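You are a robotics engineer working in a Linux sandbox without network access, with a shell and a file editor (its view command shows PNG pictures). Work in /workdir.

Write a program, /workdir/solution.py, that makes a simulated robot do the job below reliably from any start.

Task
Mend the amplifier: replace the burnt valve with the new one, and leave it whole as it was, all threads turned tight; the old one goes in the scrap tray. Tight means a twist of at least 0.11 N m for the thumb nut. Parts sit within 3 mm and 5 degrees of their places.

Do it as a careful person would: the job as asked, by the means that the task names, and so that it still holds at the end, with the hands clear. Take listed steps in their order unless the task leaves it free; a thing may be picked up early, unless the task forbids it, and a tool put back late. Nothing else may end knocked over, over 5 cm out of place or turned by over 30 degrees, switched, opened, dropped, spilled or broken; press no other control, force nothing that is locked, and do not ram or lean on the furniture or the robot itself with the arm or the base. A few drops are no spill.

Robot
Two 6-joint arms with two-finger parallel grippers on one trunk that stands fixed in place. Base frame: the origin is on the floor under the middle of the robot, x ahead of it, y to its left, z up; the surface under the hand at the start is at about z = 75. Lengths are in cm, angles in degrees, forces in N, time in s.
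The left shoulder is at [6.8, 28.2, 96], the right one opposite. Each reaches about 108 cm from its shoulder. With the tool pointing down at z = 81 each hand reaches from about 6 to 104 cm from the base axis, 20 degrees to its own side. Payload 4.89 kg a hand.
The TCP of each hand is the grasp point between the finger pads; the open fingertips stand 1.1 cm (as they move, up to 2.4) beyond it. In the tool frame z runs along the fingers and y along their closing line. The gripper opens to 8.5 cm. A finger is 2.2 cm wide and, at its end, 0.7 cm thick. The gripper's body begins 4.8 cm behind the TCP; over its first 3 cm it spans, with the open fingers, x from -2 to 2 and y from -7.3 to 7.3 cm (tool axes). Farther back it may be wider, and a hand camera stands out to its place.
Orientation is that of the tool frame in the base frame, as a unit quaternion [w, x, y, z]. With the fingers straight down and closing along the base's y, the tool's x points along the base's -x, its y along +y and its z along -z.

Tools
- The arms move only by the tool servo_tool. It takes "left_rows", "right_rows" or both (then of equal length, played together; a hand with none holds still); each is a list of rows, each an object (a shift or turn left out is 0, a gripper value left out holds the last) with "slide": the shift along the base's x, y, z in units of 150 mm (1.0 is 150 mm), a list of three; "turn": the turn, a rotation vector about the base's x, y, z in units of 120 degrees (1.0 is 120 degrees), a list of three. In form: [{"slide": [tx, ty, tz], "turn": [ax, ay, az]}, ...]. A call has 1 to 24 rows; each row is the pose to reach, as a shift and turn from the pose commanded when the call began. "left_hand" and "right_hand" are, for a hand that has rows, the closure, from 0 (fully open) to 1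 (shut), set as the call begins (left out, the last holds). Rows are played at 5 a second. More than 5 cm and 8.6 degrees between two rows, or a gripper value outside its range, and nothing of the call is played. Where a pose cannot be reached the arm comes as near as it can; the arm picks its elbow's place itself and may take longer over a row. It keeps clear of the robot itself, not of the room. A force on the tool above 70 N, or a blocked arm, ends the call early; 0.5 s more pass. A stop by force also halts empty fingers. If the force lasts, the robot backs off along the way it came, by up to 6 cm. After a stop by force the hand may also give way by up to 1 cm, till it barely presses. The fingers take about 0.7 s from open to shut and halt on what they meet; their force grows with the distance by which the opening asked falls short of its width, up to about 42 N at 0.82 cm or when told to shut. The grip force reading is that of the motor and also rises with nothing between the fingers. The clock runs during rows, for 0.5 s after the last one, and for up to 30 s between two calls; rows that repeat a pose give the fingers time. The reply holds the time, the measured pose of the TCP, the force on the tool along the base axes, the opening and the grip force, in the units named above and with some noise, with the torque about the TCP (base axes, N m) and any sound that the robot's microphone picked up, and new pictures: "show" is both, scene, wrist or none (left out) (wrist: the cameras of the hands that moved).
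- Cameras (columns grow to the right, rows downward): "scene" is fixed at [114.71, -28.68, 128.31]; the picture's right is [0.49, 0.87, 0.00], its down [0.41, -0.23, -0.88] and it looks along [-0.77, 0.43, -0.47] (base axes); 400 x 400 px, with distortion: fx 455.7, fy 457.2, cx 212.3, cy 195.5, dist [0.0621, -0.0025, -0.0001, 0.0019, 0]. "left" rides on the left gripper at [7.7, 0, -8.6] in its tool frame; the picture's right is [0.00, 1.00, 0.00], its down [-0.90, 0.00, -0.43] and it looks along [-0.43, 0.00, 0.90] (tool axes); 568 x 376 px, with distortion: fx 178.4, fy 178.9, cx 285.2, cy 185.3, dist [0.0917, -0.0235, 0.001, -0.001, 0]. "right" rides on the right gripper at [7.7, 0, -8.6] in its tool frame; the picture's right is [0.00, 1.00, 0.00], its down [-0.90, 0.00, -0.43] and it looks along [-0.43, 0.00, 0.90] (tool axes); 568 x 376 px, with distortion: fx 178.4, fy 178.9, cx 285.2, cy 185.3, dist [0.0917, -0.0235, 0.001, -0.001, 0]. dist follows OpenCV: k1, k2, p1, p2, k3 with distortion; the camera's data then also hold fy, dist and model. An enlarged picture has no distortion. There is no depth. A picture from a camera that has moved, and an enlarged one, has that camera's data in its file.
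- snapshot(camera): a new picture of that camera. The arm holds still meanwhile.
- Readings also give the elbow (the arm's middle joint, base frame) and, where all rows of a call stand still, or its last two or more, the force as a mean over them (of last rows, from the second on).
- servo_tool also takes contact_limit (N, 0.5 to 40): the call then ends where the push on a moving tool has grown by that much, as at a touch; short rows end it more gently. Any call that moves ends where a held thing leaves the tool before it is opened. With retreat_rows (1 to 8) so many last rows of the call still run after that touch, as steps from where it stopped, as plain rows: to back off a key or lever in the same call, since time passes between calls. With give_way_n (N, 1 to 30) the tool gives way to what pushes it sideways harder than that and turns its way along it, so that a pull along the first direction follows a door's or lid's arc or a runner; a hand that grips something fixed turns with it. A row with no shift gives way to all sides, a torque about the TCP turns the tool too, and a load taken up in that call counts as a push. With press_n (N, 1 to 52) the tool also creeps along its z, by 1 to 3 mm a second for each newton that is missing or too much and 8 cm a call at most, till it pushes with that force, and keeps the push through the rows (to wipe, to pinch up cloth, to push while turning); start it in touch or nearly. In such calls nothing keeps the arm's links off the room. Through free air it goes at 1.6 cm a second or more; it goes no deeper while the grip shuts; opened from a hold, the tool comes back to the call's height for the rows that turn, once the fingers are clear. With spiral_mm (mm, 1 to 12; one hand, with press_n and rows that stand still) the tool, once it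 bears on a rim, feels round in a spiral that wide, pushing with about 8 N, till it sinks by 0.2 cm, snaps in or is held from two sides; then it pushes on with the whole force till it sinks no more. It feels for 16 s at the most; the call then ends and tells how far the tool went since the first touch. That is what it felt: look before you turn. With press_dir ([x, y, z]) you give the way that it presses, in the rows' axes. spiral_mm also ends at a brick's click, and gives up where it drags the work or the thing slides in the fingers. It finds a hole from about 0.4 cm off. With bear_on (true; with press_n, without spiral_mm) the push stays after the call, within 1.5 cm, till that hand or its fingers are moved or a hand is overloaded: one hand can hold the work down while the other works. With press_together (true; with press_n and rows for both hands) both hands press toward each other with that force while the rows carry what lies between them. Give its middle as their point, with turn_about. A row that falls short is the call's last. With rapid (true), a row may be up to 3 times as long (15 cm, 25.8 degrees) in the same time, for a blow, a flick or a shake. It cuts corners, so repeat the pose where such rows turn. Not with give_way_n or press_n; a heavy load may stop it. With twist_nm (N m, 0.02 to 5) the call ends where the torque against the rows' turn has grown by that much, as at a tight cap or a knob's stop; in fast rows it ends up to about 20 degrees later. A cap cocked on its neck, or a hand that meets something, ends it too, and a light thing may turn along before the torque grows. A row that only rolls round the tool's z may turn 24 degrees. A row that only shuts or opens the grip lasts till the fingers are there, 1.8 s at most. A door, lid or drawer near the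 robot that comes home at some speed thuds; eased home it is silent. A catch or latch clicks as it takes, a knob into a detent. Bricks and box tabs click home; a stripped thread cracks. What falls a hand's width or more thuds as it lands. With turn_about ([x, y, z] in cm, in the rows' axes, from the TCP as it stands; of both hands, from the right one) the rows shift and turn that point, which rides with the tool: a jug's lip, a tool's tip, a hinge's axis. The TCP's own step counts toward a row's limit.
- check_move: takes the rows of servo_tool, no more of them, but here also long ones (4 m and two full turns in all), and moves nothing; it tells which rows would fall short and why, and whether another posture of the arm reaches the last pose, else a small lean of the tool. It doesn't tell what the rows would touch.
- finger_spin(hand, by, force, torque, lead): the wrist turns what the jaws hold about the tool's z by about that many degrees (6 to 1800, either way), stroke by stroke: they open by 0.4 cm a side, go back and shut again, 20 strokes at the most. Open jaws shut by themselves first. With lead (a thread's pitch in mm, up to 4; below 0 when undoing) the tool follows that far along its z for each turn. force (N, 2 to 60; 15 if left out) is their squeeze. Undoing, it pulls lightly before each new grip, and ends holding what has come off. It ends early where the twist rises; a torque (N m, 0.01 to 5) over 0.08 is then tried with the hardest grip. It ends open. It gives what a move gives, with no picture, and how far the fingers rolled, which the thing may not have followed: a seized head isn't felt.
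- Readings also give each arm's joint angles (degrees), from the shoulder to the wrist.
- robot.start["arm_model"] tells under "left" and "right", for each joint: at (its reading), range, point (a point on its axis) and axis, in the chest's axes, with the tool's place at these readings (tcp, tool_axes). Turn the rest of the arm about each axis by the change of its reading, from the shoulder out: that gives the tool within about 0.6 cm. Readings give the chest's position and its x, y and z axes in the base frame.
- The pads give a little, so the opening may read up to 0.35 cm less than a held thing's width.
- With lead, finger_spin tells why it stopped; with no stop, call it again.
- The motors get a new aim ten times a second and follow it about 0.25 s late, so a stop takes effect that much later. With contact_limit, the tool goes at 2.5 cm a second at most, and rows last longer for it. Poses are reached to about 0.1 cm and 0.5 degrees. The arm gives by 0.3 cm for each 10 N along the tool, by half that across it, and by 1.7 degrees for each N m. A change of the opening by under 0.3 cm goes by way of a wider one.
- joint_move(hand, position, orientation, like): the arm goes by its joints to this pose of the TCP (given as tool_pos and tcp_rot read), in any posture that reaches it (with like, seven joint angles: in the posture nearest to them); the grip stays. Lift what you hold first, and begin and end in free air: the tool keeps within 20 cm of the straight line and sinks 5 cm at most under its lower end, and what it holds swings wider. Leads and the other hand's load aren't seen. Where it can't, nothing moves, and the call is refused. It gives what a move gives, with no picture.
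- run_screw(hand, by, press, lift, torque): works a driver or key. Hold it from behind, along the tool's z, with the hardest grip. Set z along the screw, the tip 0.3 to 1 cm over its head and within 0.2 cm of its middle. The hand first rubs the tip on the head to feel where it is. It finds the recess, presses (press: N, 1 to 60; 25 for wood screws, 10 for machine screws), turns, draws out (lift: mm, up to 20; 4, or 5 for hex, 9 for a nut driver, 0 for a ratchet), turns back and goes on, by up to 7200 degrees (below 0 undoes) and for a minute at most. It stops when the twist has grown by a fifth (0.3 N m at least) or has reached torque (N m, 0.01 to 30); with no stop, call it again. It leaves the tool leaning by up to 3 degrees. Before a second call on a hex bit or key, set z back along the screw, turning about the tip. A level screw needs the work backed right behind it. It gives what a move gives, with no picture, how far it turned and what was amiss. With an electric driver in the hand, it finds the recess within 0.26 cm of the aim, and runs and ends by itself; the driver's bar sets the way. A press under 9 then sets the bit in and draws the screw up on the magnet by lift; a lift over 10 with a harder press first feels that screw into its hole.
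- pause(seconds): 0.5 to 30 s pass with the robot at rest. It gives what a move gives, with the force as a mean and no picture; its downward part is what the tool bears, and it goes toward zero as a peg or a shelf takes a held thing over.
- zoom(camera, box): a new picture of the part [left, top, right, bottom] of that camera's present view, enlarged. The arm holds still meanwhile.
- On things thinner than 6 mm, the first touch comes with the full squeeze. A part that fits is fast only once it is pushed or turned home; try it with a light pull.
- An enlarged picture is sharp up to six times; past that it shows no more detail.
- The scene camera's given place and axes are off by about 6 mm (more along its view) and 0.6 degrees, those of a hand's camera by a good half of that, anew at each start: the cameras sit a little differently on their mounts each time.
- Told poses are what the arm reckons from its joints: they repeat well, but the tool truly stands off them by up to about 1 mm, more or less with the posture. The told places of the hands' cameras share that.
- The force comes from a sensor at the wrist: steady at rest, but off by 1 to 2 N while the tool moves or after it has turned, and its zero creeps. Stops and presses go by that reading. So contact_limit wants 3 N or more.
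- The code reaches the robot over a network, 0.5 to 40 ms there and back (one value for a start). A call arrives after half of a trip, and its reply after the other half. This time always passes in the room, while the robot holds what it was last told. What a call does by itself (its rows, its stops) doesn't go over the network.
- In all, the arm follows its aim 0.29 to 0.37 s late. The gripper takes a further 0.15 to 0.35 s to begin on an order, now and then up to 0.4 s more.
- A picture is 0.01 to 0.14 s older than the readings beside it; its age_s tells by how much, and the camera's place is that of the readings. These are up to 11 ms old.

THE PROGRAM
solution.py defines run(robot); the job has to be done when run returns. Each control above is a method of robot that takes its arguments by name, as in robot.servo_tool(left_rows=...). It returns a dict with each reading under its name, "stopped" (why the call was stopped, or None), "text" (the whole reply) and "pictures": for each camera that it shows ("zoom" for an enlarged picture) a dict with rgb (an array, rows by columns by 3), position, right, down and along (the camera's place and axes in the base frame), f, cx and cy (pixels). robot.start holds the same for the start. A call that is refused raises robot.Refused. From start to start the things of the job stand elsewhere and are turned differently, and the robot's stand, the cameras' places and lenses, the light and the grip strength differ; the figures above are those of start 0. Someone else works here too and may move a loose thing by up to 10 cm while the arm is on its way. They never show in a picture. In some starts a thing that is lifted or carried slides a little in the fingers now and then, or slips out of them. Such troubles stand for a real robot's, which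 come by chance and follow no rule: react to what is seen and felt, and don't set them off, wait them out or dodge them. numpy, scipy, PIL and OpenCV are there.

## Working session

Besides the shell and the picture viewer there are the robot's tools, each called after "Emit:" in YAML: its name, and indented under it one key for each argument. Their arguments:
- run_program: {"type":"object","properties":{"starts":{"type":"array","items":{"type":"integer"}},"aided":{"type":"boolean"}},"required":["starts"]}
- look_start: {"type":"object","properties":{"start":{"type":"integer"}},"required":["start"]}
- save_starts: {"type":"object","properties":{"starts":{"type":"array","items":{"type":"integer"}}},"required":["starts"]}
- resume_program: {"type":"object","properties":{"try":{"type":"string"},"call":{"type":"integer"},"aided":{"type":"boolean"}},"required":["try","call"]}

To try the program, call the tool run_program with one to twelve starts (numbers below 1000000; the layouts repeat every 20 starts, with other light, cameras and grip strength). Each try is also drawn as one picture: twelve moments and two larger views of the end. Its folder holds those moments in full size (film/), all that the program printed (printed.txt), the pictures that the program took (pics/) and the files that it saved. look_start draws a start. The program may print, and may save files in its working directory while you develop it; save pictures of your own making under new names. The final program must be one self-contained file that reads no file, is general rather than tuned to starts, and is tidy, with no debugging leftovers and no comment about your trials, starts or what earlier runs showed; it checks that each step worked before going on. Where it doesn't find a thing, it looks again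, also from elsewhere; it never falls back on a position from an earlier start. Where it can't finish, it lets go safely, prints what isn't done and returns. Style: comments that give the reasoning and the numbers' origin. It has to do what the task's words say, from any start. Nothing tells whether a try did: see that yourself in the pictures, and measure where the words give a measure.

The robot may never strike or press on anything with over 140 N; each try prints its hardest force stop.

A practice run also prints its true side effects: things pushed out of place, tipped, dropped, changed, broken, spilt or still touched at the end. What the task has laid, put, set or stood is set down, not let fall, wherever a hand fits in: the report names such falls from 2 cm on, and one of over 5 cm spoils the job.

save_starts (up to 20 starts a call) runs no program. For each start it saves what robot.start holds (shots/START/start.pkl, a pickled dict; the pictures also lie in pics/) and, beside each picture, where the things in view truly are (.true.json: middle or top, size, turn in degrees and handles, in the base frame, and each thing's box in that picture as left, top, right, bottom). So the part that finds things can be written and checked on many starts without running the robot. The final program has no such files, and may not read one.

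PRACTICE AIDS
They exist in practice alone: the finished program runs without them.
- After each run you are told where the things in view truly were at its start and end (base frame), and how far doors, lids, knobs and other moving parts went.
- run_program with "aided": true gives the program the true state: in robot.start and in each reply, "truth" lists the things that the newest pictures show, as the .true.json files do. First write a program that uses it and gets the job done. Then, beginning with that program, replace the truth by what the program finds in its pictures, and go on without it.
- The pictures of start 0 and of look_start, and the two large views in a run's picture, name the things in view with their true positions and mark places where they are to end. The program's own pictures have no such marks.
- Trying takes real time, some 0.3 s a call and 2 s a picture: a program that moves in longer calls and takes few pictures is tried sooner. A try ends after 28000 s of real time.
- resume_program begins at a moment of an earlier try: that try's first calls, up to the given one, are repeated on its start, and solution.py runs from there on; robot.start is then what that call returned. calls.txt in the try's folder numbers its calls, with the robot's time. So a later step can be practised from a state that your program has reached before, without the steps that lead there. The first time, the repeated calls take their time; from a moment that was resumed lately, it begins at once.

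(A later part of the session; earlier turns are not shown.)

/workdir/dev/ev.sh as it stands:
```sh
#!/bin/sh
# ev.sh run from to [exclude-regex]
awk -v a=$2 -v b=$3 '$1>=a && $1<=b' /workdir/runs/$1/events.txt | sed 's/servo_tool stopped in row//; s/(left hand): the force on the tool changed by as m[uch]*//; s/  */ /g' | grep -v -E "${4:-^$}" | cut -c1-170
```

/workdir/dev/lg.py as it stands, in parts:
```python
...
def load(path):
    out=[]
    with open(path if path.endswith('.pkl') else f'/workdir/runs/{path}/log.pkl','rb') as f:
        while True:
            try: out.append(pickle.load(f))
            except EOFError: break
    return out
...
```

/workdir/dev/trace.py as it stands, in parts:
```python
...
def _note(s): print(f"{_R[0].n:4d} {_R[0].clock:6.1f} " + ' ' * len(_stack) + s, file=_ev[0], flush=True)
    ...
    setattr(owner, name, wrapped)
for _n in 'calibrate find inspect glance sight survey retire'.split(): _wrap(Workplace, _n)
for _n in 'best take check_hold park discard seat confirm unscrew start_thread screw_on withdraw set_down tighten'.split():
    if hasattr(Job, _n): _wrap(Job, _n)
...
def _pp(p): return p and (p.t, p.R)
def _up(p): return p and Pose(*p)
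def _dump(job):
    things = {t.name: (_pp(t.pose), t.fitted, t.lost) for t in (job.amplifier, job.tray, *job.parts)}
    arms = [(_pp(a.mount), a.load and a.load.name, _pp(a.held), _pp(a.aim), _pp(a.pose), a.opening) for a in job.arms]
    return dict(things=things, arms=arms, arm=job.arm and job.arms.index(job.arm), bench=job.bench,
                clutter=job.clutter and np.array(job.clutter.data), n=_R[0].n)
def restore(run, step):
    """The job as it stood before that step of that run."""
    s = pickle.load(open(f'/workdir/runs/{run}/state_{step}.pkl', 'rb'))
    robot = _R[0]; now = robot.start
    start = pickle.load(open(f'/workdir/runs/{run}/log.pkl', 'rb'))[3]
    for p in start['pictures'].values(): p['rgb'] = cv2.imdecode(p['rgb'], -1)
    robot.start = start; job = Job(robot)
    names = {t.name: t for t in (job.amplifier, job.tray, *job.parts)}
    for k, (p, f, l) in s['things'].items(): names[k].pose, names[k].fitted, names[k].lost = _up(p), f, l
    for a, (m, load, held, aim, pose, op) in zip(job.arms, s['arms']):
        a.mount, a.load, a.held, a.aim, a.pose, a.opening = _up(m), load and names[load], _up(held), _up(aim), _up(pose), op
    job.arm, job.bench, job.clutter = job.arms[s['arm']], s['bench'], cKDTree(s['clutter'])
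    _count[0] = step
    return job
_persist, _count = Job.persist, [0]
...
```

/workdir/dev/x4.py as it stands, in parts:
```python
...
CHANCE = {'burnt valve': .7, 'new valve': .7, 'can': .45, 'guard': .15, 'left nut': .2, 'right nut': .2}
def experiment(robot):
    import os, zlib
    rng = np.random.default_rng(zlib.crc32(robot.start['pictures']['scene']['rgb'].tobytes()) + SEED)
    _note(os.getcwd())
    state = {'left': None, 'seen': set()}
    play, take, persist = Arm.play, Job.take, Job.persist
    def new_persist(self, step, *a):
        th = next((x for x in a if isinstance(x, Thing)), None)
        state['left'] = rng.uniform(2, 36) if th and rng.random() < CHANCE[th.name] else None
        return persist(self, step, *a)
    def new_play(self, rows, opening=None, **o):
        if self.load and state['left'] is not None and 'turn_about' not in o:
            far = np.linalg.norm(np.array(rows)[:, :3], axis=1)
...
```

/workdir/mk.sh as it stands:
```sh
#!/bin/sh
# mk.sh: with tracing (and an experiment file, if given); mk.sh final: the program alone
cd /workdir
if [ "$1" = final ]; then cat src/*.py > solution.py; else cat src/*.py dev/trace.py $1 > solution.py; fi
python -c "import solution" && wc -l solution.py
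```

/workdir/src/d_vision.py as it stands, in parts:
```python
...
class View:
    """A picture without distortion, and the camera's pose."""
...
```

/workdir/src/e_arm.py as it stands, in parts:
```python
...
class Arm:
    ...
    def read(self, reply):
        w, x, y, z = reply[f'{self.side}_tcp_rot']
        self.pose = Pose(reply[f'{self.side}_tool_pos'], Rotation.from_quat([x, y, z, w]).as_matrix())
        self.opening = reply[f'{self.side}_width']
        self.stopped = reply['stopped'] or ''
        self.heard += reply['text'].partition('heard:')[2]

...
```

```bash
cd /workdir; python - <<'EOF'
p='dev/trace.py'; s=open(p).read()
s=s.replace("'calibrate find inspect glance sight survey retire'","'calibrate find inspect glance sight survey retire carry'")
s=s.replace("set_down tighten'","set_down tighten line_up'")
s=s.replace("clutter=job.clutter and np.array(job.clutter.data), n=_R[0].n)","clutter=job.clutter and np.array(job.clutter.data), n=_R[0].n, centre=job.centre,\n                first=[(cv2.imencode('.png', v.rgb)[1], v.f, v.centre, _pp(v.told), _pp(v.camera), cv2.imencode('.png', v.open)[1]) for v in job.first_views or []] if _count[0] == 1 else None)")
s=s.replace("    _count[0] = step\n","""    job.centre, job.first_views = s['centre'], []
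    for rgb, f, c, told, cam, op in pickle.load(open(f'/workdir/runs/{run}/state_1.pkl', 'rb'))['first']:
        v = View(dict(rgb=cv2.imdecode(rgb, -1), f=f, cx=c[0], cy=c[1], position=told[0], right=told[1][:, 0], down=told[1][:, 1], along=told[1][:, 2]))
        v.camera, v.open = _up(cam), cv2.imdecode(op, -1); job.first_views.append(v)
    _count[0] = step
""")
open(p,'w').write(s)
p='dev/x4.py'; s=open(p).read()
s=s.replace("    _note(os.getcwd())\n","    if int(os.getcwd().split('start')[-1]) < 100: CHANCE.update(dict.fromkeys(CHANCE, 0))\n")
open(p,'w').write(s)
EOF
./mk.sh dev/x4.py
```

```text
1515 solution.py
```

Emit:
run_program:
  starts: [37,38,101,106]
  aided: true

```text
start 37: the program ran to its end; ended at 1330 s after 435 calls; force stops 0; side effects: none; picture: runs/024_start37/film.png
truly, at the start (base frame, cm): valve guard middle [61.0, 8.0, 87.2], turned -90.0 degrees; new valve middle [52.5, 0.7, 77.8], turned 147.0 degrees; power valve middle [61.0, 12.4, 83.1], turned -90.0 degrees; power valve middle [61.0, 3.6, 83.1], turned -90.0 degrees; screening can middle [61.0, 8.0, 82.7], turned -90.0 degrees; thumb nut middle [61.0, 16.5, 88.7], turned -90.0 degrees; thumb nut middle [61.0, -0.5, 88.7], turned -90.0 degrees; burnt valve middle [61.0, 8.0, 82.2], turned -90.0 degrees; scrap top [65.0, -12.0, 75.4], turned -90.0 degrees; valve holder middle [65.0, 25.0, 76.2], turned -90.0 degrees; amplifier middle [64.0, 8.0, 81.9], turned -90.0 degrees; marker middle [75.8, 29.8, 75.7], turned -86.0 degrees; charger switch middle [80.7, 23.6, 78.0], turned to -12.0 degrees (shut -12.0, open 12.0); scrap tray middle [65.0, -12.0, 76.4], turned -90.0 degrees; drive middle [81.8, 39.0, 80.8], turned -90.0 degrees; battery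 middle [81.0, 13.3, 75.7], turned -82.0 degrees
truly, at the end (base frame, cm): valve guard middle [61.0, 8.0, 87.2], turned -90.0 degrees; new valve middle [61.0, 8.0, 82.2], turned 131.0 degrees; power valve middle [61.0, 12.4, 83.1], turned -90.0 degrees; power valve middle [61.0, 3.6, 83.1], turned -90.0 degrees; screening can middle [61.0, 8.0, 82.7], turned -90.0 degrees; thumb nut middle [61.0, 16.5, 88.7], turned 23.0 degrees; thumb nut middle [61.0, -0.5, 88.7], turned -23.0 degrees; burnt valve middle [64.5, -11.9, 76.5], turned -46.0 degrees; scrap top [65.0, -12.0, 75.4], turned -90.0 degrees; valve holder middle [65.0, 25.0, 76.2], turned -90.0 degrees
truly, parts that move: charger switch turns from -12 (shut) to 12 (open) degrees: -12 at the start, -12 to -12 on the way, -12 at the end; second spring contact slides from 0 (shut) to 4 (open) mm: -0 at the start, -0 to -0 on the way, -0 at the end; first spring contact slides from 0 (shut) to 4 (open) mm: -0 at the start, -0 to -0 on the way, -0 at the end; copy button slides from 0 (shut) to 2 (open) mm: -0 at the start, -0 to -0 on the way, -0 at the end; dock switch turns from -12 (shut) to 12 (open) degrees: -12 at the start, -12 to -12 on the way, -12 at the end
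The amplifier is mended.

start 38: the program ran to its end; ended at 1501 s after 505 calls; force stops 0; side effects: none; picture: runs/024_start38/film.png
truly, at the start (base frame, cm): valve guard middle [71.0, 3.0, 87.2], turned -90.0 degrees; new valve middle [69.2, 16.4, 77.8], turned 33.0 degrees; power valve middle [71.0, 7.4, 83.1], turned -90.0 degrees; power valve middle [71.0, -1.4, 83.1], turned -90.0 degrees; screening can middle [71.0, 3.0, 82.7], turned -90.0 degrees; thumb nut middle [71.0, 11.5, 88.7], turned -90.0 degrees; thumb nut middle [71.0, -5.5, 88.7], turned -90.0 degrees; burnt valve middle [71.0, 3.0, 82.2], turned -90.0 degrees; scrap top [75.0, -17.0, 75.4], turned -90.0 degrees; valve holder middle [75.0, 20.0, 76.2], turned -90.0 degrees; amplifier middle [74.0, 3.0, 81.9], turned -90.0 degrees
truly, at the end (base frame, cm): valve guard middle [71.0, 3.0, 87.2], turned -90.0 degrees; new valve middle [70.9, 3.0, 82.2], turned 36.0 degrees; power valve middle [71.0, 7.4, 83.1], turned -90.0 degrees; power valve middle [71.0, -1.4, 83.1], turned -90.0 degrees; screening can middle [71.0, 3.0, 82.7], turned -90.0 degrees; thumb nut middle [71.0, 11.5, 88.7], turned -13.0 degrees; thumb nut middle [71.0, -5.5, 88.7], turned -46.0 degrees; burnt valve middle [74.8, -17.3, 76.5], turned 91.0 degrees; scrap top [75.0, -17.0, 75.4], turned -90.0 degrees
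truly, parts that move: charger switch turns from -12 (shut) to 12 (open) degrees: -12 at the start, -12 to -12 on the way, -12 at the end; second spring contact slides from 0 (shut) to 4 (open) mm: -0 at the start, -0 to -0 on the way, -0 at the end; first spring contact slides from 0 (shut) to 4 (open) mm: -0 at the start, -0 to -0 on the way, -0 at the end; dock switch turns from -12 (shut) to 12 (open) degrees: -12 at the start, -12 to -12 on the way, -12 at the end
the right nut is not where it was; trying again
The amplifier is mended.

start 101: the program ran to its end; ended at 2116 s after 1078 calls; force stops 0; side effects: none; picture: runs/024_start101/film.png
truly, at the start (base frame, cm): valve guard middle [66.0, 8.0, 87.2], turned -90.0 degrees; new valve middle [64.0, 32.0, 77.8], turned -64.0 degrees; power valve middle [66.0, 12.4, 83.1], turned -90.0 degrees; power valve middle [66.0, 3.6, 83.1], turned -90.0 degrees; screening can middle [66.0, 8.0, 82.7], turned -90.0 degrees; thumb nut middle [66.0, 16.5, 88.7], turned -90.0 degrees; thumb nut middle [66.0, -0.5, 88.7], turned -90.0 degrees; burnt valve middle [66.0, 8.0, 82.2], turned -90.0 degrees; scrap top [70.0, -12.0, 75.4], turned -90.0 degrees; scrap tray middle [70.0, -12.0, 76.4], turned -90.0 degrees; valve holder middle [70.0, 25.0, 76.2], turned -90.0 degrees; amplifier middle [69.0, 8.0, 81.9], turned -90.0 degrees; guitar pick middle [81.9, -11.9, 75.1], turned -90.0 degrees; tin lid middle [85.0, -4.0, 77.8], turned -90.0 degrees; guitar pick middle [86.3, -16.5, 75.1], turned -40.0 degrees; marker middle [80.8, 29.8, 75.7], turned -86.0 degrees
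truly, at the end (base frame, cm): valve guard middle [63.0, 48.9, 75.7], turned -90.0 degrees; new valve middle [66.0, 8.0, 82.1], turned -140.0 degrees; power valve middle [66.0, 12.4, 83.1], turned -90.0 degrees; power valve middle [66.0, 3.6, 83.1], turned -90.0 degrees; screening can middle [66.3, -21.7, 76.5], turned -31.0 degrees; thumb nut middle [60.1, 24.0, 75.7], turned -4.0 degrees; thumb nut middle [72.1, 35.1, 75.7], turned 57.0 degrees; burnt valve middle [69.2, -11.8, 78.2], turned -137.0 degrees; scrap top [70.0, -12.0, 75.4], turned -90.0 degrees
truly, parts that move: charger switch turns from -12 (shut) to 12 (open) degrees: -12 at the start, -12 to -12 on the way, -12 at the end; second spring contact slides from 0 (shut) to 4 (open) mm: -0 at the start, -0 to -0 on the way, -0 at the end; first spring contact slides from 0 (shut) to 4 (open) mm: -0 at the start, -0 to -0 on the way, -0 at the end; copy button slides from 0 (shut) to 2 (open) mm: -0 at the start, -0 to -0 on the way, -0 at the end
the burnt valve slipped out of the fingers; trying again
the burnt valve is not where it was; trying again
the burnt valve did not come down where it should; trying again
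the new valve slipped out of the fingers; trying again
the can slipped out of the fingers; trying again
the can would not stand up; trying again
the can would not stand up; trying again
the can would not stand up; trying again
the can lies the other way round; trying again
the can lies the other way round; trying again
the can would not stand up; trying again
the can would not stand up; trying again
the can did not come down where it should; trying again
the can did not come down where it should; trying again
Stopped: too many setbacks. Not done: put the can back; put the guard back; screw the left nut tight; screw the right nut tight; take the hand away.

start 106: the program ran to its end; ended at 1604 s after 567 calls; force stops 0; side effects: none; picture: runs/024_start106/film.png
truly, at the start (base frame, cm): valve guard middle [76.0, 18.0, 87.2], turned -90.0 degrees; new valve middle [84.8, 34.7, 77.8], turned -50.0 degrees; power valve middle [76.0, 22.4, 83.1], turned -90.0 degrees; power valve middle [76.0, 13.6, 83.1], turned -90.0 degrees; screening can middle [76.0, 18.0, 82.7], turned -90.0 degrees; thumb nut middle [76.0, 26.5, 88.7], turned -90.0 degrees; thumb nut middle [76.0, 9.5, 88.7], turned -90.0 degrees; burnt valve middle [76.0, 18.0, 82.2], turned -90.0 degrees; scrap top [74.9, -0.4, 75.4], turned 135.0 degrees
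truly, at the end (base frame, cm): valve guard middle [76.1, 18.0, 87.2], turned -90.0 degrees; new valve middle [76.0, 18.0, 82.2], turned -135.0 degrees; power valve middle [76.0, 22.4, 83.1], turned -90.0 degrees; power valve middle [76.0, 13.6, 83.1], turned -90.0 degrees; screening can middle [76.0, 18.0, 82.7], turned -102.0 degrees; thumb nut middle [76.0, 26.5, 88.7], turned 48.0 degrees; thumb nut middle [76.0, 9.5, 88.7], turned -16.0 degrees; burnt valve middle [74.2, -0.1, 76.4], turned -46.0 degrees; scrap top [74.9, -0.4, 75.4], turned 135.0 degrees
truly, parts that move: second spring contact slides from 0 (shut) to 4 (open) mm: -0 at the start, -0 to -0 on the way, -0 at the end; charger switch turns from -12 (shut) to 12 (open) degrees: -12 at the start, -12 to -12 on the way, -12 at the end; first spring contact slides from 0 (shut) to 4 (open) mm: -0 at the start, -0 to -0 on the way, -0 at the end; copy button slides from 0 (shut) to 2 (open) mm: -0 at the start, -0 to -0 on the way, -0 at the end; dock switch turns from -12 (shut) to 12 (open) degrees: -12 at the start, -12 to -12 on the way, -12 at the end
the guard slipped out of the fingers; trying again
the new valve slipped out of the fingers; trying again
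the can slipped out of the fingers; trying again
The amplifier is mended.
```

```bash
cd /workdir; grep -n -E "DROP|STEP" runs/024_start101/events.txt; sh dev/ev.sh 024_start101 180 480 'fit |best|y180.0 t180' | cut -c1-150 | head -170
```

```text
1:   0    0.0 STEP 0
22:  64  104.2 STEP 1
45:  89  344.3 STEP 2
68: 113  583.5 STEP 3
87: 135  621.7 STEP 4
107: 156  658.8 STEP 5
130: 181  702.0   DROP burnt valve from [62.87 -10.25 80.87 y-89.0 t52.2]
217: 302  891.3 STEP 6
243: 320  921.2   DROP new valve from [60.05 7.99 77.95 y0.2 t0.1]
290: 378 1001.3 STEP 7
316: 398 1035.0   DROP can from [62.32 31.76 77.97 y-0.2 t0.1]
 181 702.0 DROP burnt valve from [62.87 -10.25 80.87 y-89.0 t52.2]
 183 704.5 carry RAISED the burnt valve slipped out of the fingers
 183 704.5 discard RAISED the burnt valve slipped out of the fingers
 183 704.5 withdraw 
 185 707.4 discard burnt valve
 185 707.4 inspect scrap tray [70.04 -11.99 75.02 y-90.0 t0.0]
 193 718.6 = True [70.04 -11.98 75.02 y-90.0 t0.0] ERR scrap tray [0.04 0.02 0.02] tilt 0.0/0
 193 718.6 take burnt valve
 193 718.6 find burnt valve
 201 729.6 scan 0.6s [53.30 -10.27 76.03 y0.0 t90.0] [59.83 -10.27 76.03 y180.0 t90.0] [64.94 -12.32 76.03 y96.0 t90.0]
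 201 729.6 inspect burnt valve [53.30 -10.27 76.03 y0.0 t90.0]
 209 739.8 = True [58.53 -10.26 75.94 y-13.5 t87.8] ERR burnt valve [-0.02 -0.01 -0.05] tilt 87.8/90
 209 739.8 = [54.10 -10.33 77.70 y-179.0 t150.0]
 213 751.6 glance burnt valve
 214 751.6 glance RAISED the burnt valve is not where it was
 214 751.6 take RAISED the burnt valve is not where it was
 214 751.6 discard RAISED the burnt valve is not where it was
 214 751.6 withdraw 
 216 755.1 discard burnt valve
 216 755.1 inspect scrap tray [70.04 -11.98 75.02 y-90.0 t0.0]
 225 767.5 = True [70.03 -11.97 75.01 y-90.0 t0.0] ERR scrap tray [0.03 0.03 0.01] tilt 0.0/0
 225 767.5 take burnt valve
 225 767.5 find burnt valve
 233 779.0 scan 0.6s [56.74 -18.36 76.03 y96.0 t90.0] [57.89 -18.24 76.03 y108.0 t90.0] [56.18 -12.15 76.03 y-84.0 t90.0]
 233 779.0 inspect burnt valve [56.74 -18.36 76.03 y96.0 t90.0]
 241 789.1 = True [56.63 -18.35 76.07 y166.4 t89.4] ERR burnt valve [0.07 0.09 0. ] tilt 89.4/90
 241 789.1 = [56.39 -13.93 77.84 y93.2 t150.0]
 245 800.6 glance burnt valve
 246 800.6 = [56.63 -18.35 76.07 y166.4 t89.4] ERR burnt valve [0.07 0.09 0. ] tilt 89.4/90
 248 803.7 glance burnt valve
 249 803.7 = [56.63 -18.35 76.07 y166.4 t89.4] ERR burnt valve [0.07 0.09 0. ] tilt 89.4/90
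 252 808.0 check_hold 
 253 808.0 = held [-3.40 0.03 4.66 y-2.6 t135.6] slant 44.4 ERR burnt valve [ 0.08 -0.83 0.25] tilt 74.3/90
 253 808.0 = [68.97 -12.99 81.03 y45.0 t123.0]
 253 808.0 carry [68.97 -12.99 81.03 y45.0 t123.0]
 259 820.0 glance scrap tray
 260 820.0 = [70.03 -12.00 75.01 y-89.9 t0.0] ERR scrap tray [0.03 0. 0.01] tilt 0.0/0
 260 820.0 set_down [68.97 -13.02 81.03 y45.0 t123.0]
 263 828.4 set_down RAISED the burnt valve did not come down where it should
 263 828.4 discard RAISED the burnt valve did not come down where it should
 263 828.4 withdraw 
 265 831.9 discard burnt valve
 265 831.9 inspect scrap tray [70.03 -12.00 75.01 y-89.9 t0.0]
 273 843.2 = True [70.03 -11.99 75.03 y-90.0 t0.0] ERR scrap tray [0.03 0.01 0.03] tilt 0.0/0
 273 843.2 check_hold 
 274 843.2 = held [-2.00 0.05 5.22 y-2.4 t140.6] slant 39.4 ERR burnt valve [-0.06 -0.29 -0.62] tilt 39.4/60
 274 843.2 = [67.65 -11.29 80.26 y-15.0 t123.0]
 274 843.2 carry [67.65 -11.29 80.26 y-15.0 t123.0]
 279 857.6 glance scrap tray
 280 857.6 = [70.00 -12.02 75.03 y-90.0 t0.0] ERR scrap tray [-0. -0.02 0.03] tilt 0.0/0
 280 857.6 set_down [67.61 -11.33 80.26 y-15.0 t123.0]
 283 865.0 ! 18 [] pos [67.63, -11.36, 79.97] F [0.0, -0.6, 1.2] T 0.06 w 2.07
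 285 868.7 find burnt valve
 294 881.6 scan 0.6s [69.12 -11.75 75.43 y0.0 t0.0] [67.35 -17.70 76.47 y84.0 t90.0] [68.82 -11.75 75.43 y0.0 t0.0]
 294 881.6 inspect burnt valve [69.12 -11.75 75.43 y0.0 t0.0]
 302 891.3 = True [69.28 -11.75 75.51 y3.6 t0.0] ERR burnt valve [0.08 0.05 0.16] tilt 0.0/0
 302 891.3 STEP 6
 302 891.3 seat new valve 0.50 
 302 891.3 line_up new valve
 302 891.3 = [66.01 8.03 84.64 y90.0 t180.0]
 302 891.3 sight [ 0. 8.5 12.5] [66.01 8.03 84.64 y90.0 t180.0] 6 6.00 0
 305 896.6 = [-0. -0. 0.]
 305 896.6 sight [ 0. -8.5 12.5] [66.01 8.03 84.64 y90.0 t180.0] 6 6.00 0
 307 899.1 = [0.01 0. 0. ]
 307 899.1 take new valve
 307 899.1 = [64.03 32.01 80.44 y91.1 t180.0]
 309 907.9 glance new valve
 310 907.9 = [64.06 32.02 75.09 y1.1 t0.0] ERR new valve [0.06 0.02 0.14] tilt 0.0/0
 312 911.4 glance new valve
 313 911.4 = [64.05 32.04 75.09 y1.1 t0.0] ERR new valve [0.05 0.04 0.14] tilt 0.0/0
 316 915.5 check_hold 
 317 915.5 = held [0.04 0.05 5.26 y90.0 t179.8] slant 0.2 ERR new valve [0.07 0.08 0.17] tilt 0.1/0
 317 915.5 = [65.96 7.97 84.55 y90.0 t179.8]
 317 915.5 carry [65.96 7.97 84.55 y90.0 t179.8]
 320 921.2 DROP new valve from [60.05 7.99 77.95 y0.2 t0.1]
 322 924.1 carry RAISED the new valve slipped out of the fingers
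 322 924.1 seat RAISED the new valve slipped out of the fingers
 322 924.1 withdraw 
 324 927.4 seat new valve 0.50 
 324 927.4 line_up new valve
 324 927.4 = [66.01 8.03 84.64 y90.0 t180.0]
 324 927.4 sight [ 0. 8.5 12.5] [66.01 8.03 84.64 y90.0 t180.0] 6 6.00 0
 326 928.9 = [ 0.02 -0.01 0. ]
 326 928.9 sight [ 0. -8.5 12.5] [66.01 8.03 84.64 y90.0 t180.0] 6 6.00 0
 328 931.4 = [-0. -0.01 0. ]
 328 931.4 take new valve
 328 931.4 find new valve
 337 943.4 scan 0.9s [60.04 7.99 74.99 y0.0 t0.0] [65.82 8.22 79.29 y0.0 t0.0] [63.64 12.19 79.14 y0.0 t0.0]
 337 943.4 inspect new valve [60.04 7.99 74.99 y0.0 t0.0]
 345 953.4 = True [59.99 8.00 75.07 y-5.0 t0.0] ERR new valve [-0.01 0.1 0.12] tilt 0.0/0
 345 953.4 = [59.99 8.00 80.42 y160.0 t180.0]
 348 962.5 glance new valve
 349 962.5 = [60.00 8.01 75.07 y-5.0 t0.0] ERR new valve [-0. 0.11 0.12] tilt 0.0/0
 351 966.0 glance new valve
 352 966.0 = [59.99 7.99 75.07 y-5.0 t0.0] ERR new valve [-0.01 0.09 0.12] tilt 0.0/0
 355 970.3 check_hold 
 356 970.3 = held [0.02 0.04 5.31 y164.9 t180.0] slant -0.0 ERR new valve [-0.06 0.15 0.07] tilt 0.0/0
 356 970.3 = [65.98 8.00 84.60 y89.9 t180.0]
 356 970.3 carry [65.98 8.00 84.60 y89.9 t180.0]
 359 975.8 check_hold 
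 360 975.8 = held [0.02 0.05 5.32 y164.9 t180.0] slant 0.0 ERR new valve [0. 0.04 0.11] tilt 0.1/0
 366 983.9 ! 7 [] pos [65.98, 8.0, 85.23] F [0.3, 0.0, -0.3] T 0.0 w 2.04
 367 987.5 ! 2 (left hand): it sank and bears again, or is held from ['heard: snap'] pos [66.02, 7.97, 84.67] F [-0.5, 0.0, 1.1] T 0.0 w 2.04
 368 988.7 confirm new valve
 369 990.6 inspect new valve [66.02 8.02 79.29 y-0.1 t0.0]
 378 1001.3 = True [66.02 8.04 79.38 y-1.5 t0.0] ERR new valve [0.02 0.04 0.13] tilt 0.0/0
 378 1001.3 STEP 7
 378 1001.3 seat can 0.80 
 378 1001.3 line_up can
 378 1001.3 = [66.02 8.02 86.19 y89.9 t180.0]
 378 1001.3 sight [ 0. 8.5 12.5] [66.02 8.02 86.19 y89.9 t180.0] 6 6.00 0
 381 1007.3 = [-0.02 -0. 0. ]
 381 1007.3 sight [ 0. -8.5 12.5] [66.02 8.02 86.19 y89.9 t180.0] 6 6.00 0
 383 1009.8 = [0.03 0.02 0. ]
 383 1009.8 take can
 383 1009.8 = [73.01 50.03 81.99 y89.8 t179.9]
 387 1022.5 glance can
 388 1022.5 = [73.00 50.07 74.99 y-0.2 t0.1] ERR can [-0.01 0.07 0. ] tilt 0.1/0
 390 1026.1 glance can
 391 1026.1 = [73.00 50.03 74.99 y-0.2 t0.1] ERR can [-0. 0.03 0. ] tilt 0.1/0
 394 1029.7 check_hold 
 395 1029.7 = held [-0.07 0.05 7.00 y89.8 t179.8] slant -0.2 ERR can [0.03 0.08 0.09] tilt 0.1/0
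 395 1029.7 = [65.98 8.12 86.19 y89.9 t179.8]
 395 1029.7 carry [65.98 8.12 86.19 y89.9 t179.8]
 398 1035.0 DROP can from [62.32 31.76 77.97 y-0.2 t0.1]
 400 1037.7 carry RAISED the can slipped out of the fingers
 400 1037.7 seat RAISED the can slipped out of the fingers
 400 1037.7 withdraw 
 402 1040.8 seat can 0.80 
 402 1040.8 line_up can
 402 1040.8 = [66.02 8.03 86.19 y90.1 t180.0]
 402 1040.8 sight [ 0. 8.5 12.5] [66.02 8.03 86.19 y90.1 t180.0] 6 6.00 0
 404 1043.7 = [0.02 0.01 0. ]
 404 1043.7 sight [ 0. -8.5 12.5] [66.02 8.03 86.19 y90.1 t180.0] 6 6.00 0
 406 1046.2 = [ 0.05 -0.03 0. ]
 406 1046.2 take can
 406 1046.2 find can
 415 1060.2 scan 1.0s [61.94 31.27 76.43 y12.0 t90.0] [61.34 33.97 76.43 y12.0 t90.0] [66.34 22.81 76.43 y96.0 t90.0]
 415 1060.2 inspect can [61.94 31.27 76.43 y12.0 t90.0]
 423 1070.5 = True [62.13 30.97 76.56 y-70.6 t89.9] ERR can [0.03 0.05 0.07] tilt 89.9/90
 423 1070.5 = [67.76 32.43 78.12 y-165.5 t165.0]
 426 1081.6 glance can
 427 1081.6 = [62.13 30.97 76.56 y-70.6 t89.9] ERR can [0.03 0.05 0.07] tilt 89.9/90
 429 1085.0 glance can
 430 1085.0 = [62.13 30.97 76.56 y-70.6 t89.9] ERR can [0.03 0.05 0.07] tilt 89.9/90
 433 1088.6 check_hold 
 434 1088.6 = held [5.22 0.03 3.09 y-174.9 t105.2] slant -74.8 ERR can [-0.02 0.1 -0.03] tilt 89.8/90
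 434 1088.6 park can
 434 1088.6 = [83.28 4.60 78.05 y-165.0 t164.8]
 434 1088.6 carry [83.28 4.60 78.05 y-165.0 t164.8]
 443 1103.4 set_down [83.28 4.60 78.05 y-165.0 t164.8]
 446 1108.6 ! 12 [] pos [83.29, 4.53, 78.13] F [-0.1, -0.1, 1.0] T 0.0 w 3.04
 448 1112.5 take can
 448 1112.5 = [83.24 4.63 77.97 y-164.9 t165.0]
 451 1120.2 glance can
 452 1120.2 = [77.71 2.78 76.43 y-74.9 t90.0] ERR can [ 0. 0.09 -0.07] tilt 90.0/90
 454 1123.6 glance can
 455 1123.6 = [77.73 2.71 76.43 y-74.9 t90.0] ERR can [ 0.02 0.02 -0.07] tilt 90.0/90
 458 1127.6 check_hold 
 459 1127.6 = held [5.20 0.03 2.99 y-174.9 t105.2] slant -74.8 ERR can [0.02 0.1 0.03] tilt 90.0/90
 459 1127.6 park can
 459 1127.6 = [83.24 4.59 77.95 y-165.0 t164.8]
 459 1127.6 carry [83.24 4.59 77.95 y-165.0 t164.8]
 460 1129.0 set_down [83.24 4.59 77.95 y-165.0 t164.8]
 463 1134.6 ! 14 [] pos [83.24, 4.5, 77.98] F [0.0, 0.2, 0.3] T 0.01 w 2.92
 465 1138.3 take can
 465 1138.3 = [83.23 4.63 77.97 y-164.8 t165.0]
 468 1145.8 glance can
 469 1145.8 = [77.64 3.04 76.43 y-74.8 t90.0] ERR can [ 0.03 0.06 -0.07] tilt 90.0/90
 471 1149.2 glance can
```

```bash
cd /workdir; sh dev/ev.sh 024_start101 252 274 'best|y180.0 t180|inspect' | cut -c1-150; sh dev/ev.sh 024_start101 480 1100 'fit |best|y180.0 t180|sight|line_up|glance can|= \[-?0\.|RAISED the can w|withdraw|seat can|take can|check_hold $|set_down \[' | cut -c1-130 | awk 'NR>60' | head -120
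```

```text
 252 808.0 check_hold 
 253 808.0 fit [-2.90 0.03 3.81 y-3.6 t120.5] 0.57
 253 808.0 fit [-3.40 0.03 4.66 y-2.6 t135.6] 0.67
 253 808.0 = held [-3.40 0.03 4.66 y-2.6 t135.6] slant 44.4 ERR burnt valve [ 0.08 -0.83 0.25] tilt 74.3/90
 253 808.0 = [68.97 -12.99 81.03 y45.0 t123.0]
 253 808.0 carry [68.97 -12.99 81.03 y45.0 t123.0]
 259 820.0 glance scrap tray
 260 820.0 fit [70.03 -12.00 75.01 y-89.9 t0.0] 0.51
 260 820.0 = [70.03 -12.00 75.01 y-89.9 t0.0] ERR scrap tray [0.03 0. 0.01] tilt 0.0/0
 260 820.0 set_down [68.97 -13.02 81.03 y45.0 t123.0]
 263 828.4 set_down RAISED the burnt valve did not come down where it should
 263 828.4 discard RAISED the burnt valve did not come down where it should
 263 828.4 withdraw 
 265 831.9 discard burnt valve
 273 843.2 fit [70.03 -11.99 75.03 y-90.0 t0.2] 0.82
 273 843.2 fit [70.02 -11.99 75.03 y-90.0 t0.2] 0.82
 273 843.2 fit [70.03 -11.99 75.03 y-90.0 t0.0] 0.82
 273 843.2 = True [70.03 -11.99 75.03 y-90.0 t0.0] ERR scrap tray [0.03 0.01 0.03] tilt 0.0/0
 273 843.2 check_hold 
 274 843.2 fit [-3.40 0.04 4.67 y-2.6 t135.6] 0.59
 274 843.2 fit [-2.00 0.05 5.22 y-2.4 t140.6] 0.94
 274 843.2 = held [-2.00 0.05 5.22 y-2.4 t140.6] slant 39.4 ERR burnt valve [-0.06 -0.29 -0.62] tilt 39.4/60
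 274 843.2 = [67.65 -11.29 80.26 y-15.0 t123.0]
 274 843.2 carry [67.65 -11.29 80.26 y-15.0 t123.0]
 628 1389.2 = [77.50 4.74 76.43 y-90.1 t90.0] ERR can [ 0.11 0.03 -0.07] tilt 90.0/90
 632 1392.6 = held [5.37 0.05 1.59 y-94.9 t90.1] slant -89.9 ERR can [ 0.07 0.06 -0.08] tilt 90.0/90
 632 1392.6 park can
 632 1392.6 = [82.88 3.98 78.01 y-180.0 t179.9]
 632 1392.6 carry [82.88 3.98 78.01 y-180.0 t179.9]
 637 1401.2 ! 14 [] pos [82.93, 3.99, 78.0] F [0.8, -0.1, 1.0] T 0.0 w 2.96
 639 1404.9 = [82.90 4.03 78.03 y-180.0 t180.0]
 643 1412.4 = [77.50 4.38 76.43 y-90.0 t90.0] ERR can [ 0.11 -0.02 -0.07] tilt 90.0/90
 646 1415.8 = [77.50 4.45 76.43 y-90.0 t90.0] ERR can [ 0.11 0.05 -0.07] tilt 90.0/90
 650 1419.2 = held [5.38 0.03 1.46 y-82.3 t89.8] slant -90.2 ERR can [ 0.07 0.11 -0.02] tilt 90.1/90
 650 1419.2 park can
 650 1419.2 = [82.87 3.99 77.91 y-180.0 t179.8]
 650 1419.2 carry [82.87 3.99 77.91 y-180.0 t179.8]
 655 1427.8 ! 13 [] pos [82.87, 4.03, 77.94] F [0.6, 0.2, 0.3] T 0.0 w 2.99
 657 1431.5 = [82.90 4.03 78.03 y-179.9 t180.0]
 661 1439.1 = [77.50 3.81 76.43 y-89.9 t90.0] ERR can [ 0.11 0.02 -0.07] tilt 90.0/90
 664 1442.4 = [77.50 3.81 76.43 y-89.9 t90.0] ERR can [ 0.11 0.02 -0.07] tilt 90.0/90
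 668 1446.7 = held [5.41 0.04 1.60 y-86.7 t89.9] slant -90.1 ERR can [ 0.11 0.11 -0.02] tilt 90.0/90
 668 1446.7 park can
 668 1446.7 = [82.91 3.98 78.04 y-180.0 t179.9]
 668 1446.7 carry [82.91 3.98 78.04 y-180.0 t179.9]
 672 1454.0 ! 14 [] pos [82.92, 4.01, 78.05] F [0.3, -0.1, 0.2] T 0.01 w 2.92
 674 1457.7 = [82.90 4.03 78.03 y-179.9 t180.0]
 678 1465.2 = [77.50 4.02 76.43 y-89.9 t90.0] ERR can [ 0.11 0.03 -0.07] tilt 90.0/90
 681 1468.6 = [77.50 4.09 76.43 y-89.9 t90.0] ERR can [ 0.11 0.1 -0.07] tilt 90.0/90
 685 1472.8 = held [5.39 0.04 1.51 y-87.0 t89.9] slant -90.1 ERR can [ 0.08 0.07 -0.01] tilt 90.1/90
 685 1472.8 park can
 685 1472.8 = [82.89 3.98 77.95 y-180.0 t179.9]
 685 1472.8 carry [82.89 3.98 77.95 y-180.0 t179.9]
 689 1480.2 ! 13 [] pos [82.9, 3.98, 77.95] F [0.5, -0.4, 0.7] T 0.0 w 2.96
 691 1483.9 = [82.90 4.03 78.03 y-179.9 t180.0]
 695 1491.5 = [77.50 3.74 76.43 y-89.9 t90.0] ERR can [ 0.11 0.05 -0.07] tilt 90.0/90
 698 1494.8 = [77.50 3.74 76.43 y-89.9 t90.0] ERR can [ 0.11 0.05 -0.07] tilt 90.0/90
 702 1498.5 = held [5.44 0.05 1.60 y-90.1 t90.0] slant -90.0 ERR can [ 0.19 0.03 -0.06] tilt 90.0/90
 702 1498.5 park can
 702 1498.5 = [82.94 3.98 78.02 y-180.0 t180.0]
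 702 1498.5 carry [82.94 3.98 78.02 y-180.0 t180.0]
 707 1506.8 ! 13 [] pos [82.95, 3.94, 78.02] F [-0.3, 0.0, 0.4] T -0.02 w 3.04
 710 1511.8 = [66.02 8.01 86.19 y90.1 t180.0]
 713 1517.1 = [ 0.01 -0. 0. ]
 715 1519.6 = [82.90 4.03 78.03 y-179.9 t180.0]
 720 1531.3 = [77.50 3.67 76.43 y-89.9 t90.0] ERR can [ 0.21 0.08 -0.07] tilt 90.0/90
 723 1534.6 = [77.50 3.74 76.43 y-89.9 t90.0] ERR can [ 0.21 0.15 -0.07] tilt 90.0/90
 727 1538.9 = held [5.41 0.01 1.67 y-92.9 t90.1] slant -89.9 ERR can [ 0.22 0.05 -0.12] tilt 90.0/90
 727 1538.9 park can
 727 1538.9 = [82.91 4.02 78.08 y-180.0 t179.9]
 727 1538.9 carry [82.91 4.02 78.08 y-180.0 t179.9]
 732 1547.4 ! 14 [] pos [82.97, 4.02, 78.01] F [-0.3, -0.4, 0.8] T -0.02 w 2.96
 734 1551.1 = [82.90 4.03 78.03 y-179.9 t180.0]
 738 1558.7 = [77.50 3.88 76.43 y-89.9 t90.0] ERR can [ 0.11 0.09 -0.07] tilt 90.0/90
 741 1562.0 = [77.50 3.81 76.43 y-89.9 t90.0] ERR can [ 0.11 0.02 -0.07] tilt 90.0/90
 745 1566.3 = held [5.21 -0.01 3.49 y-173.2 t110.3] slant -69.7 ERR can [ 0.16 -0.01 -0.75] tilt 69.8/90
 745 1566.3 park can
 745 1566.3 = [78.43 4.02 77.89 y0.0 t159.7]
 745 1566.3 carry [78.43 4.02 77.89 y0.0 t159.7]
 753 1580.8 ! 5 [] pos [78.47, 4.01, 78.57] F [2.1, 0.4, 0.2] T -0.03 w 2.96
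 755 1584.3 = [79.54 4.03 77.97 y-179.9 t165.0]
 760 1596.5 = [84.52 4.11 76.43 y90.1 t90.0] ERR can [-0.19 0.1 -0.07] tilt 90.0/90
 763 1599.8 glance RAISED the can lies the other way round
 763 1599.8 take RAISED the can lies the other way round
 763 1599.8 seat RAISED the can lies the other way round
 765 1603.6 = [66.02 8.02 86.19 y90.1 t180.0]
 770 1611.2 = [82.90 4.10 78.03 y-179.9 t180.0]
 775 1622.9 = [77.50 4.02 76.43 y-89.9 t90.0] ERR can [-0.19 0.03 -0.07] tilt 90.0/90
 778 1626.2 = [77.50 4.09 76.43 y-89.9 t90.0] ERR can [-0.19 0.1 -0.07] tilt 90.0/90
 782 1630.5 = held [5.41 0.05 1.24 y-89.9 t90.0] slant -90.0 ERR can [-0.21 0.04 0.35] tilt 90.0/90
 782 1630.5 park can
 782 1630.5 = [82.91 3.99 77.66 y-180.0 t180.0]
 782 1630.5 carry [82.91 3.99 77.66 y-180.0 t180.0]
 786 1637.3 ! 10 [] pos [82.93, 3.99, 78.04] F [-0.4, 0.3, 0.7] T 0.0 w 2.96
 788 1641.2 = [82.90 4.03 78.03 y179.9 t180.0]
 792 1648.8 = [77.50 3.97 76.43 y-90.1 t90.0] ERR can [-0.19 -0.04 -0.07] tilt 90.0/90
 795 1652.2 = [77.50 4.04 76.43 y-90.1 t90.0] ERR can [-0.19 0.03 -0.07] tilt 90.0/90
 799 1656.4 = held [5.41 0.02 1.18 y-90.1 t90.0] slant -90.0 ERR can [-0.1 0. 0.31] tilt 90.0/90
 799 1656.4 park can
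 799 1656.4 = [82.91 4.00 77.61 y-180.0 t180.0]
 799 1656.4 carry [82.91 4.00 77.61 y-180.0 t180.0]
 803 1663.2 ! 9 [] pos [82.9, 3.99, 77.97] F [0.2, 0.3, 0.4] T -0.01 w 2.92
 805 1666.9 = [82.90 4.03 78.03 y-179.9 t180.0]
 809 1674.4 = [77.50 3.95 76.43 y-89.9 t90.0] ERR can [-0.09 0.06 -0.07] tilt 90.0/90
 812 1677.8 = [77.50 4.02 76.43 y-89.9 t90.0] ERR can [-0.09 0.13 -0.07] tilt 90.0/90
 816 1682.2 = held [5.30 0.05 1.62 y-40.2 t92.8] slant -87.2 ERR can [0. 0.07 0.08] tilt 87.3/90
 816 1682.2 park can
 816 1682.2 = [82.87 3.99 77.78 y-180.0 t177.2]
 816 1682.2 carry [82.87 3.99 77.78 y-180.0 t177.2]
 821 1690.5 ! 11 [] pos [82.9, 3.98, 78.05] F [0.1, -0.4, 1.1] T 0.0 w 2.96
 823 1694.2 = [82.90 4.03 78.03 y179.9 t180.0]
 827 1701.8 = [77.50 3.55 76.43 y-90.1 t90.0] ERR can [-0.09 0.04 -0.07] tilt 90.0/90
 830 1705.1 glance RAISED the can lies the other way round
 830 1705.1 take RAISED the can lies the other way round
 830 1705.1 seat RAISED the can lies the other way round
 832 1708.9 = [66.02 8.02 86.19 y90.1 t180.0]
 837 1716.7 = [ 0.03 -0.01 0. ]
 837 1716.7 = [79.53 3.54 77.97 y179.9 t165.0]
 842 1728.0 = [84.52 3.53 76.43 y89.9 t90.0] ERR can [-0.09 0.04 -0.07] tilt 90.0/90
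 845 1731.3 = [84.52 3.53 76.43 y89.9 t90.0] ERR can [-0.09 0.04 -0.07] tilt 90.0/90
 849 1735.6 = held [-5.21 0.07 -0.10 y170.9 t74.8] slant 105.2 ERR can [-0.05 0.07 0.08] tilt 90.1/90
 849 1735.6 park can
 849 1735.6 = [82.56 4.08 77.69 y0.0 t164.8]
 849 1735.6 carry [82.56 4.08 77.69 y0.0 t164.8]
 857 1751.6 ! 12 [] pos [82.55, 4.07, 77.9] F [-0.1, -0.1, 0.2] T 0.0 w 2.99
 859 1755.3 = [82.90 4.04 78.03 y-179.8 t180.0]
 864 1766.7 = [77.50 5.00 76.43 y-89.8 t90.0] ERR can [ 0.01 0.01 -0.07] tilt 90.0/90
 867 1770.1 = [77.50 5.00 76.43 y-89.8 t90.0] ERR can [ 0.01 0.01 -0.07] tilt 90.0/90
 871 1774.3 = held [5.41 0.01 1.43 y-92.3 t90.1] slant -89.9 ERR can [-0.03 0.05 0.06] tilt 90.0/90
 871 1774.3 park can
 871 1774.3 = [82.91 4.02 77.85 y-180.0 t179.9]
 871 1774.3 carry [82.91 4.02 77.85 y-180.0 t179.9]
 876 1782.6 ! 12 [] pos [82.95, 3.99, 78.02] F [0.3, -0.2, 0.6] T 0.01 w 2.96
 878 1786.3 = [82.90 4.03 78.03 y179.9 t180.0]
 882 1793.9 = [77.50 4.04 76.43 y-90.1 t90.0] ERR can [ 0.01 0.03 -0.07] tilt 90.0/90
 885 1797.2 = [77.50 4.04 76.43 y-90.1 t90.0] ERR can [ 0.01 0.03 -0.07] tilt 90.0/90
 889 1801.5 = held [5.43 0.04 1.42 y-92.3 t90.1] slant -89.9 ERR can [-0.02 0.09 0.13] tilt 90.0/90
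 889 1801.5 park can
 889 1801.5 = [82.94 3.98 77.83 y-180.0 t179.9]
 889 1801.5 carry [82.94 3.98 77.83 y-180.0 t179.9]
 893 1808.7 ! 13 [] pos [82.99, 3.96, 77.93] F [0.6, -0.2, 0.6] T 0.01 w 2.96
 895 1812.4 = [82.90 4.03 78.03 y-179.9 t180.0]
 899 1820.0 = [77.50 3.60 76.43 y-89.9 t90.0] ERR can [ 0.01 0.01 -0.07] tilt 90.0/90
 902 1823.3 = [77.50 3.60 76.43 y-89.9 t90.0] ERR can [ 0.01 0.01 -0.07] tilt 90.0/90
```

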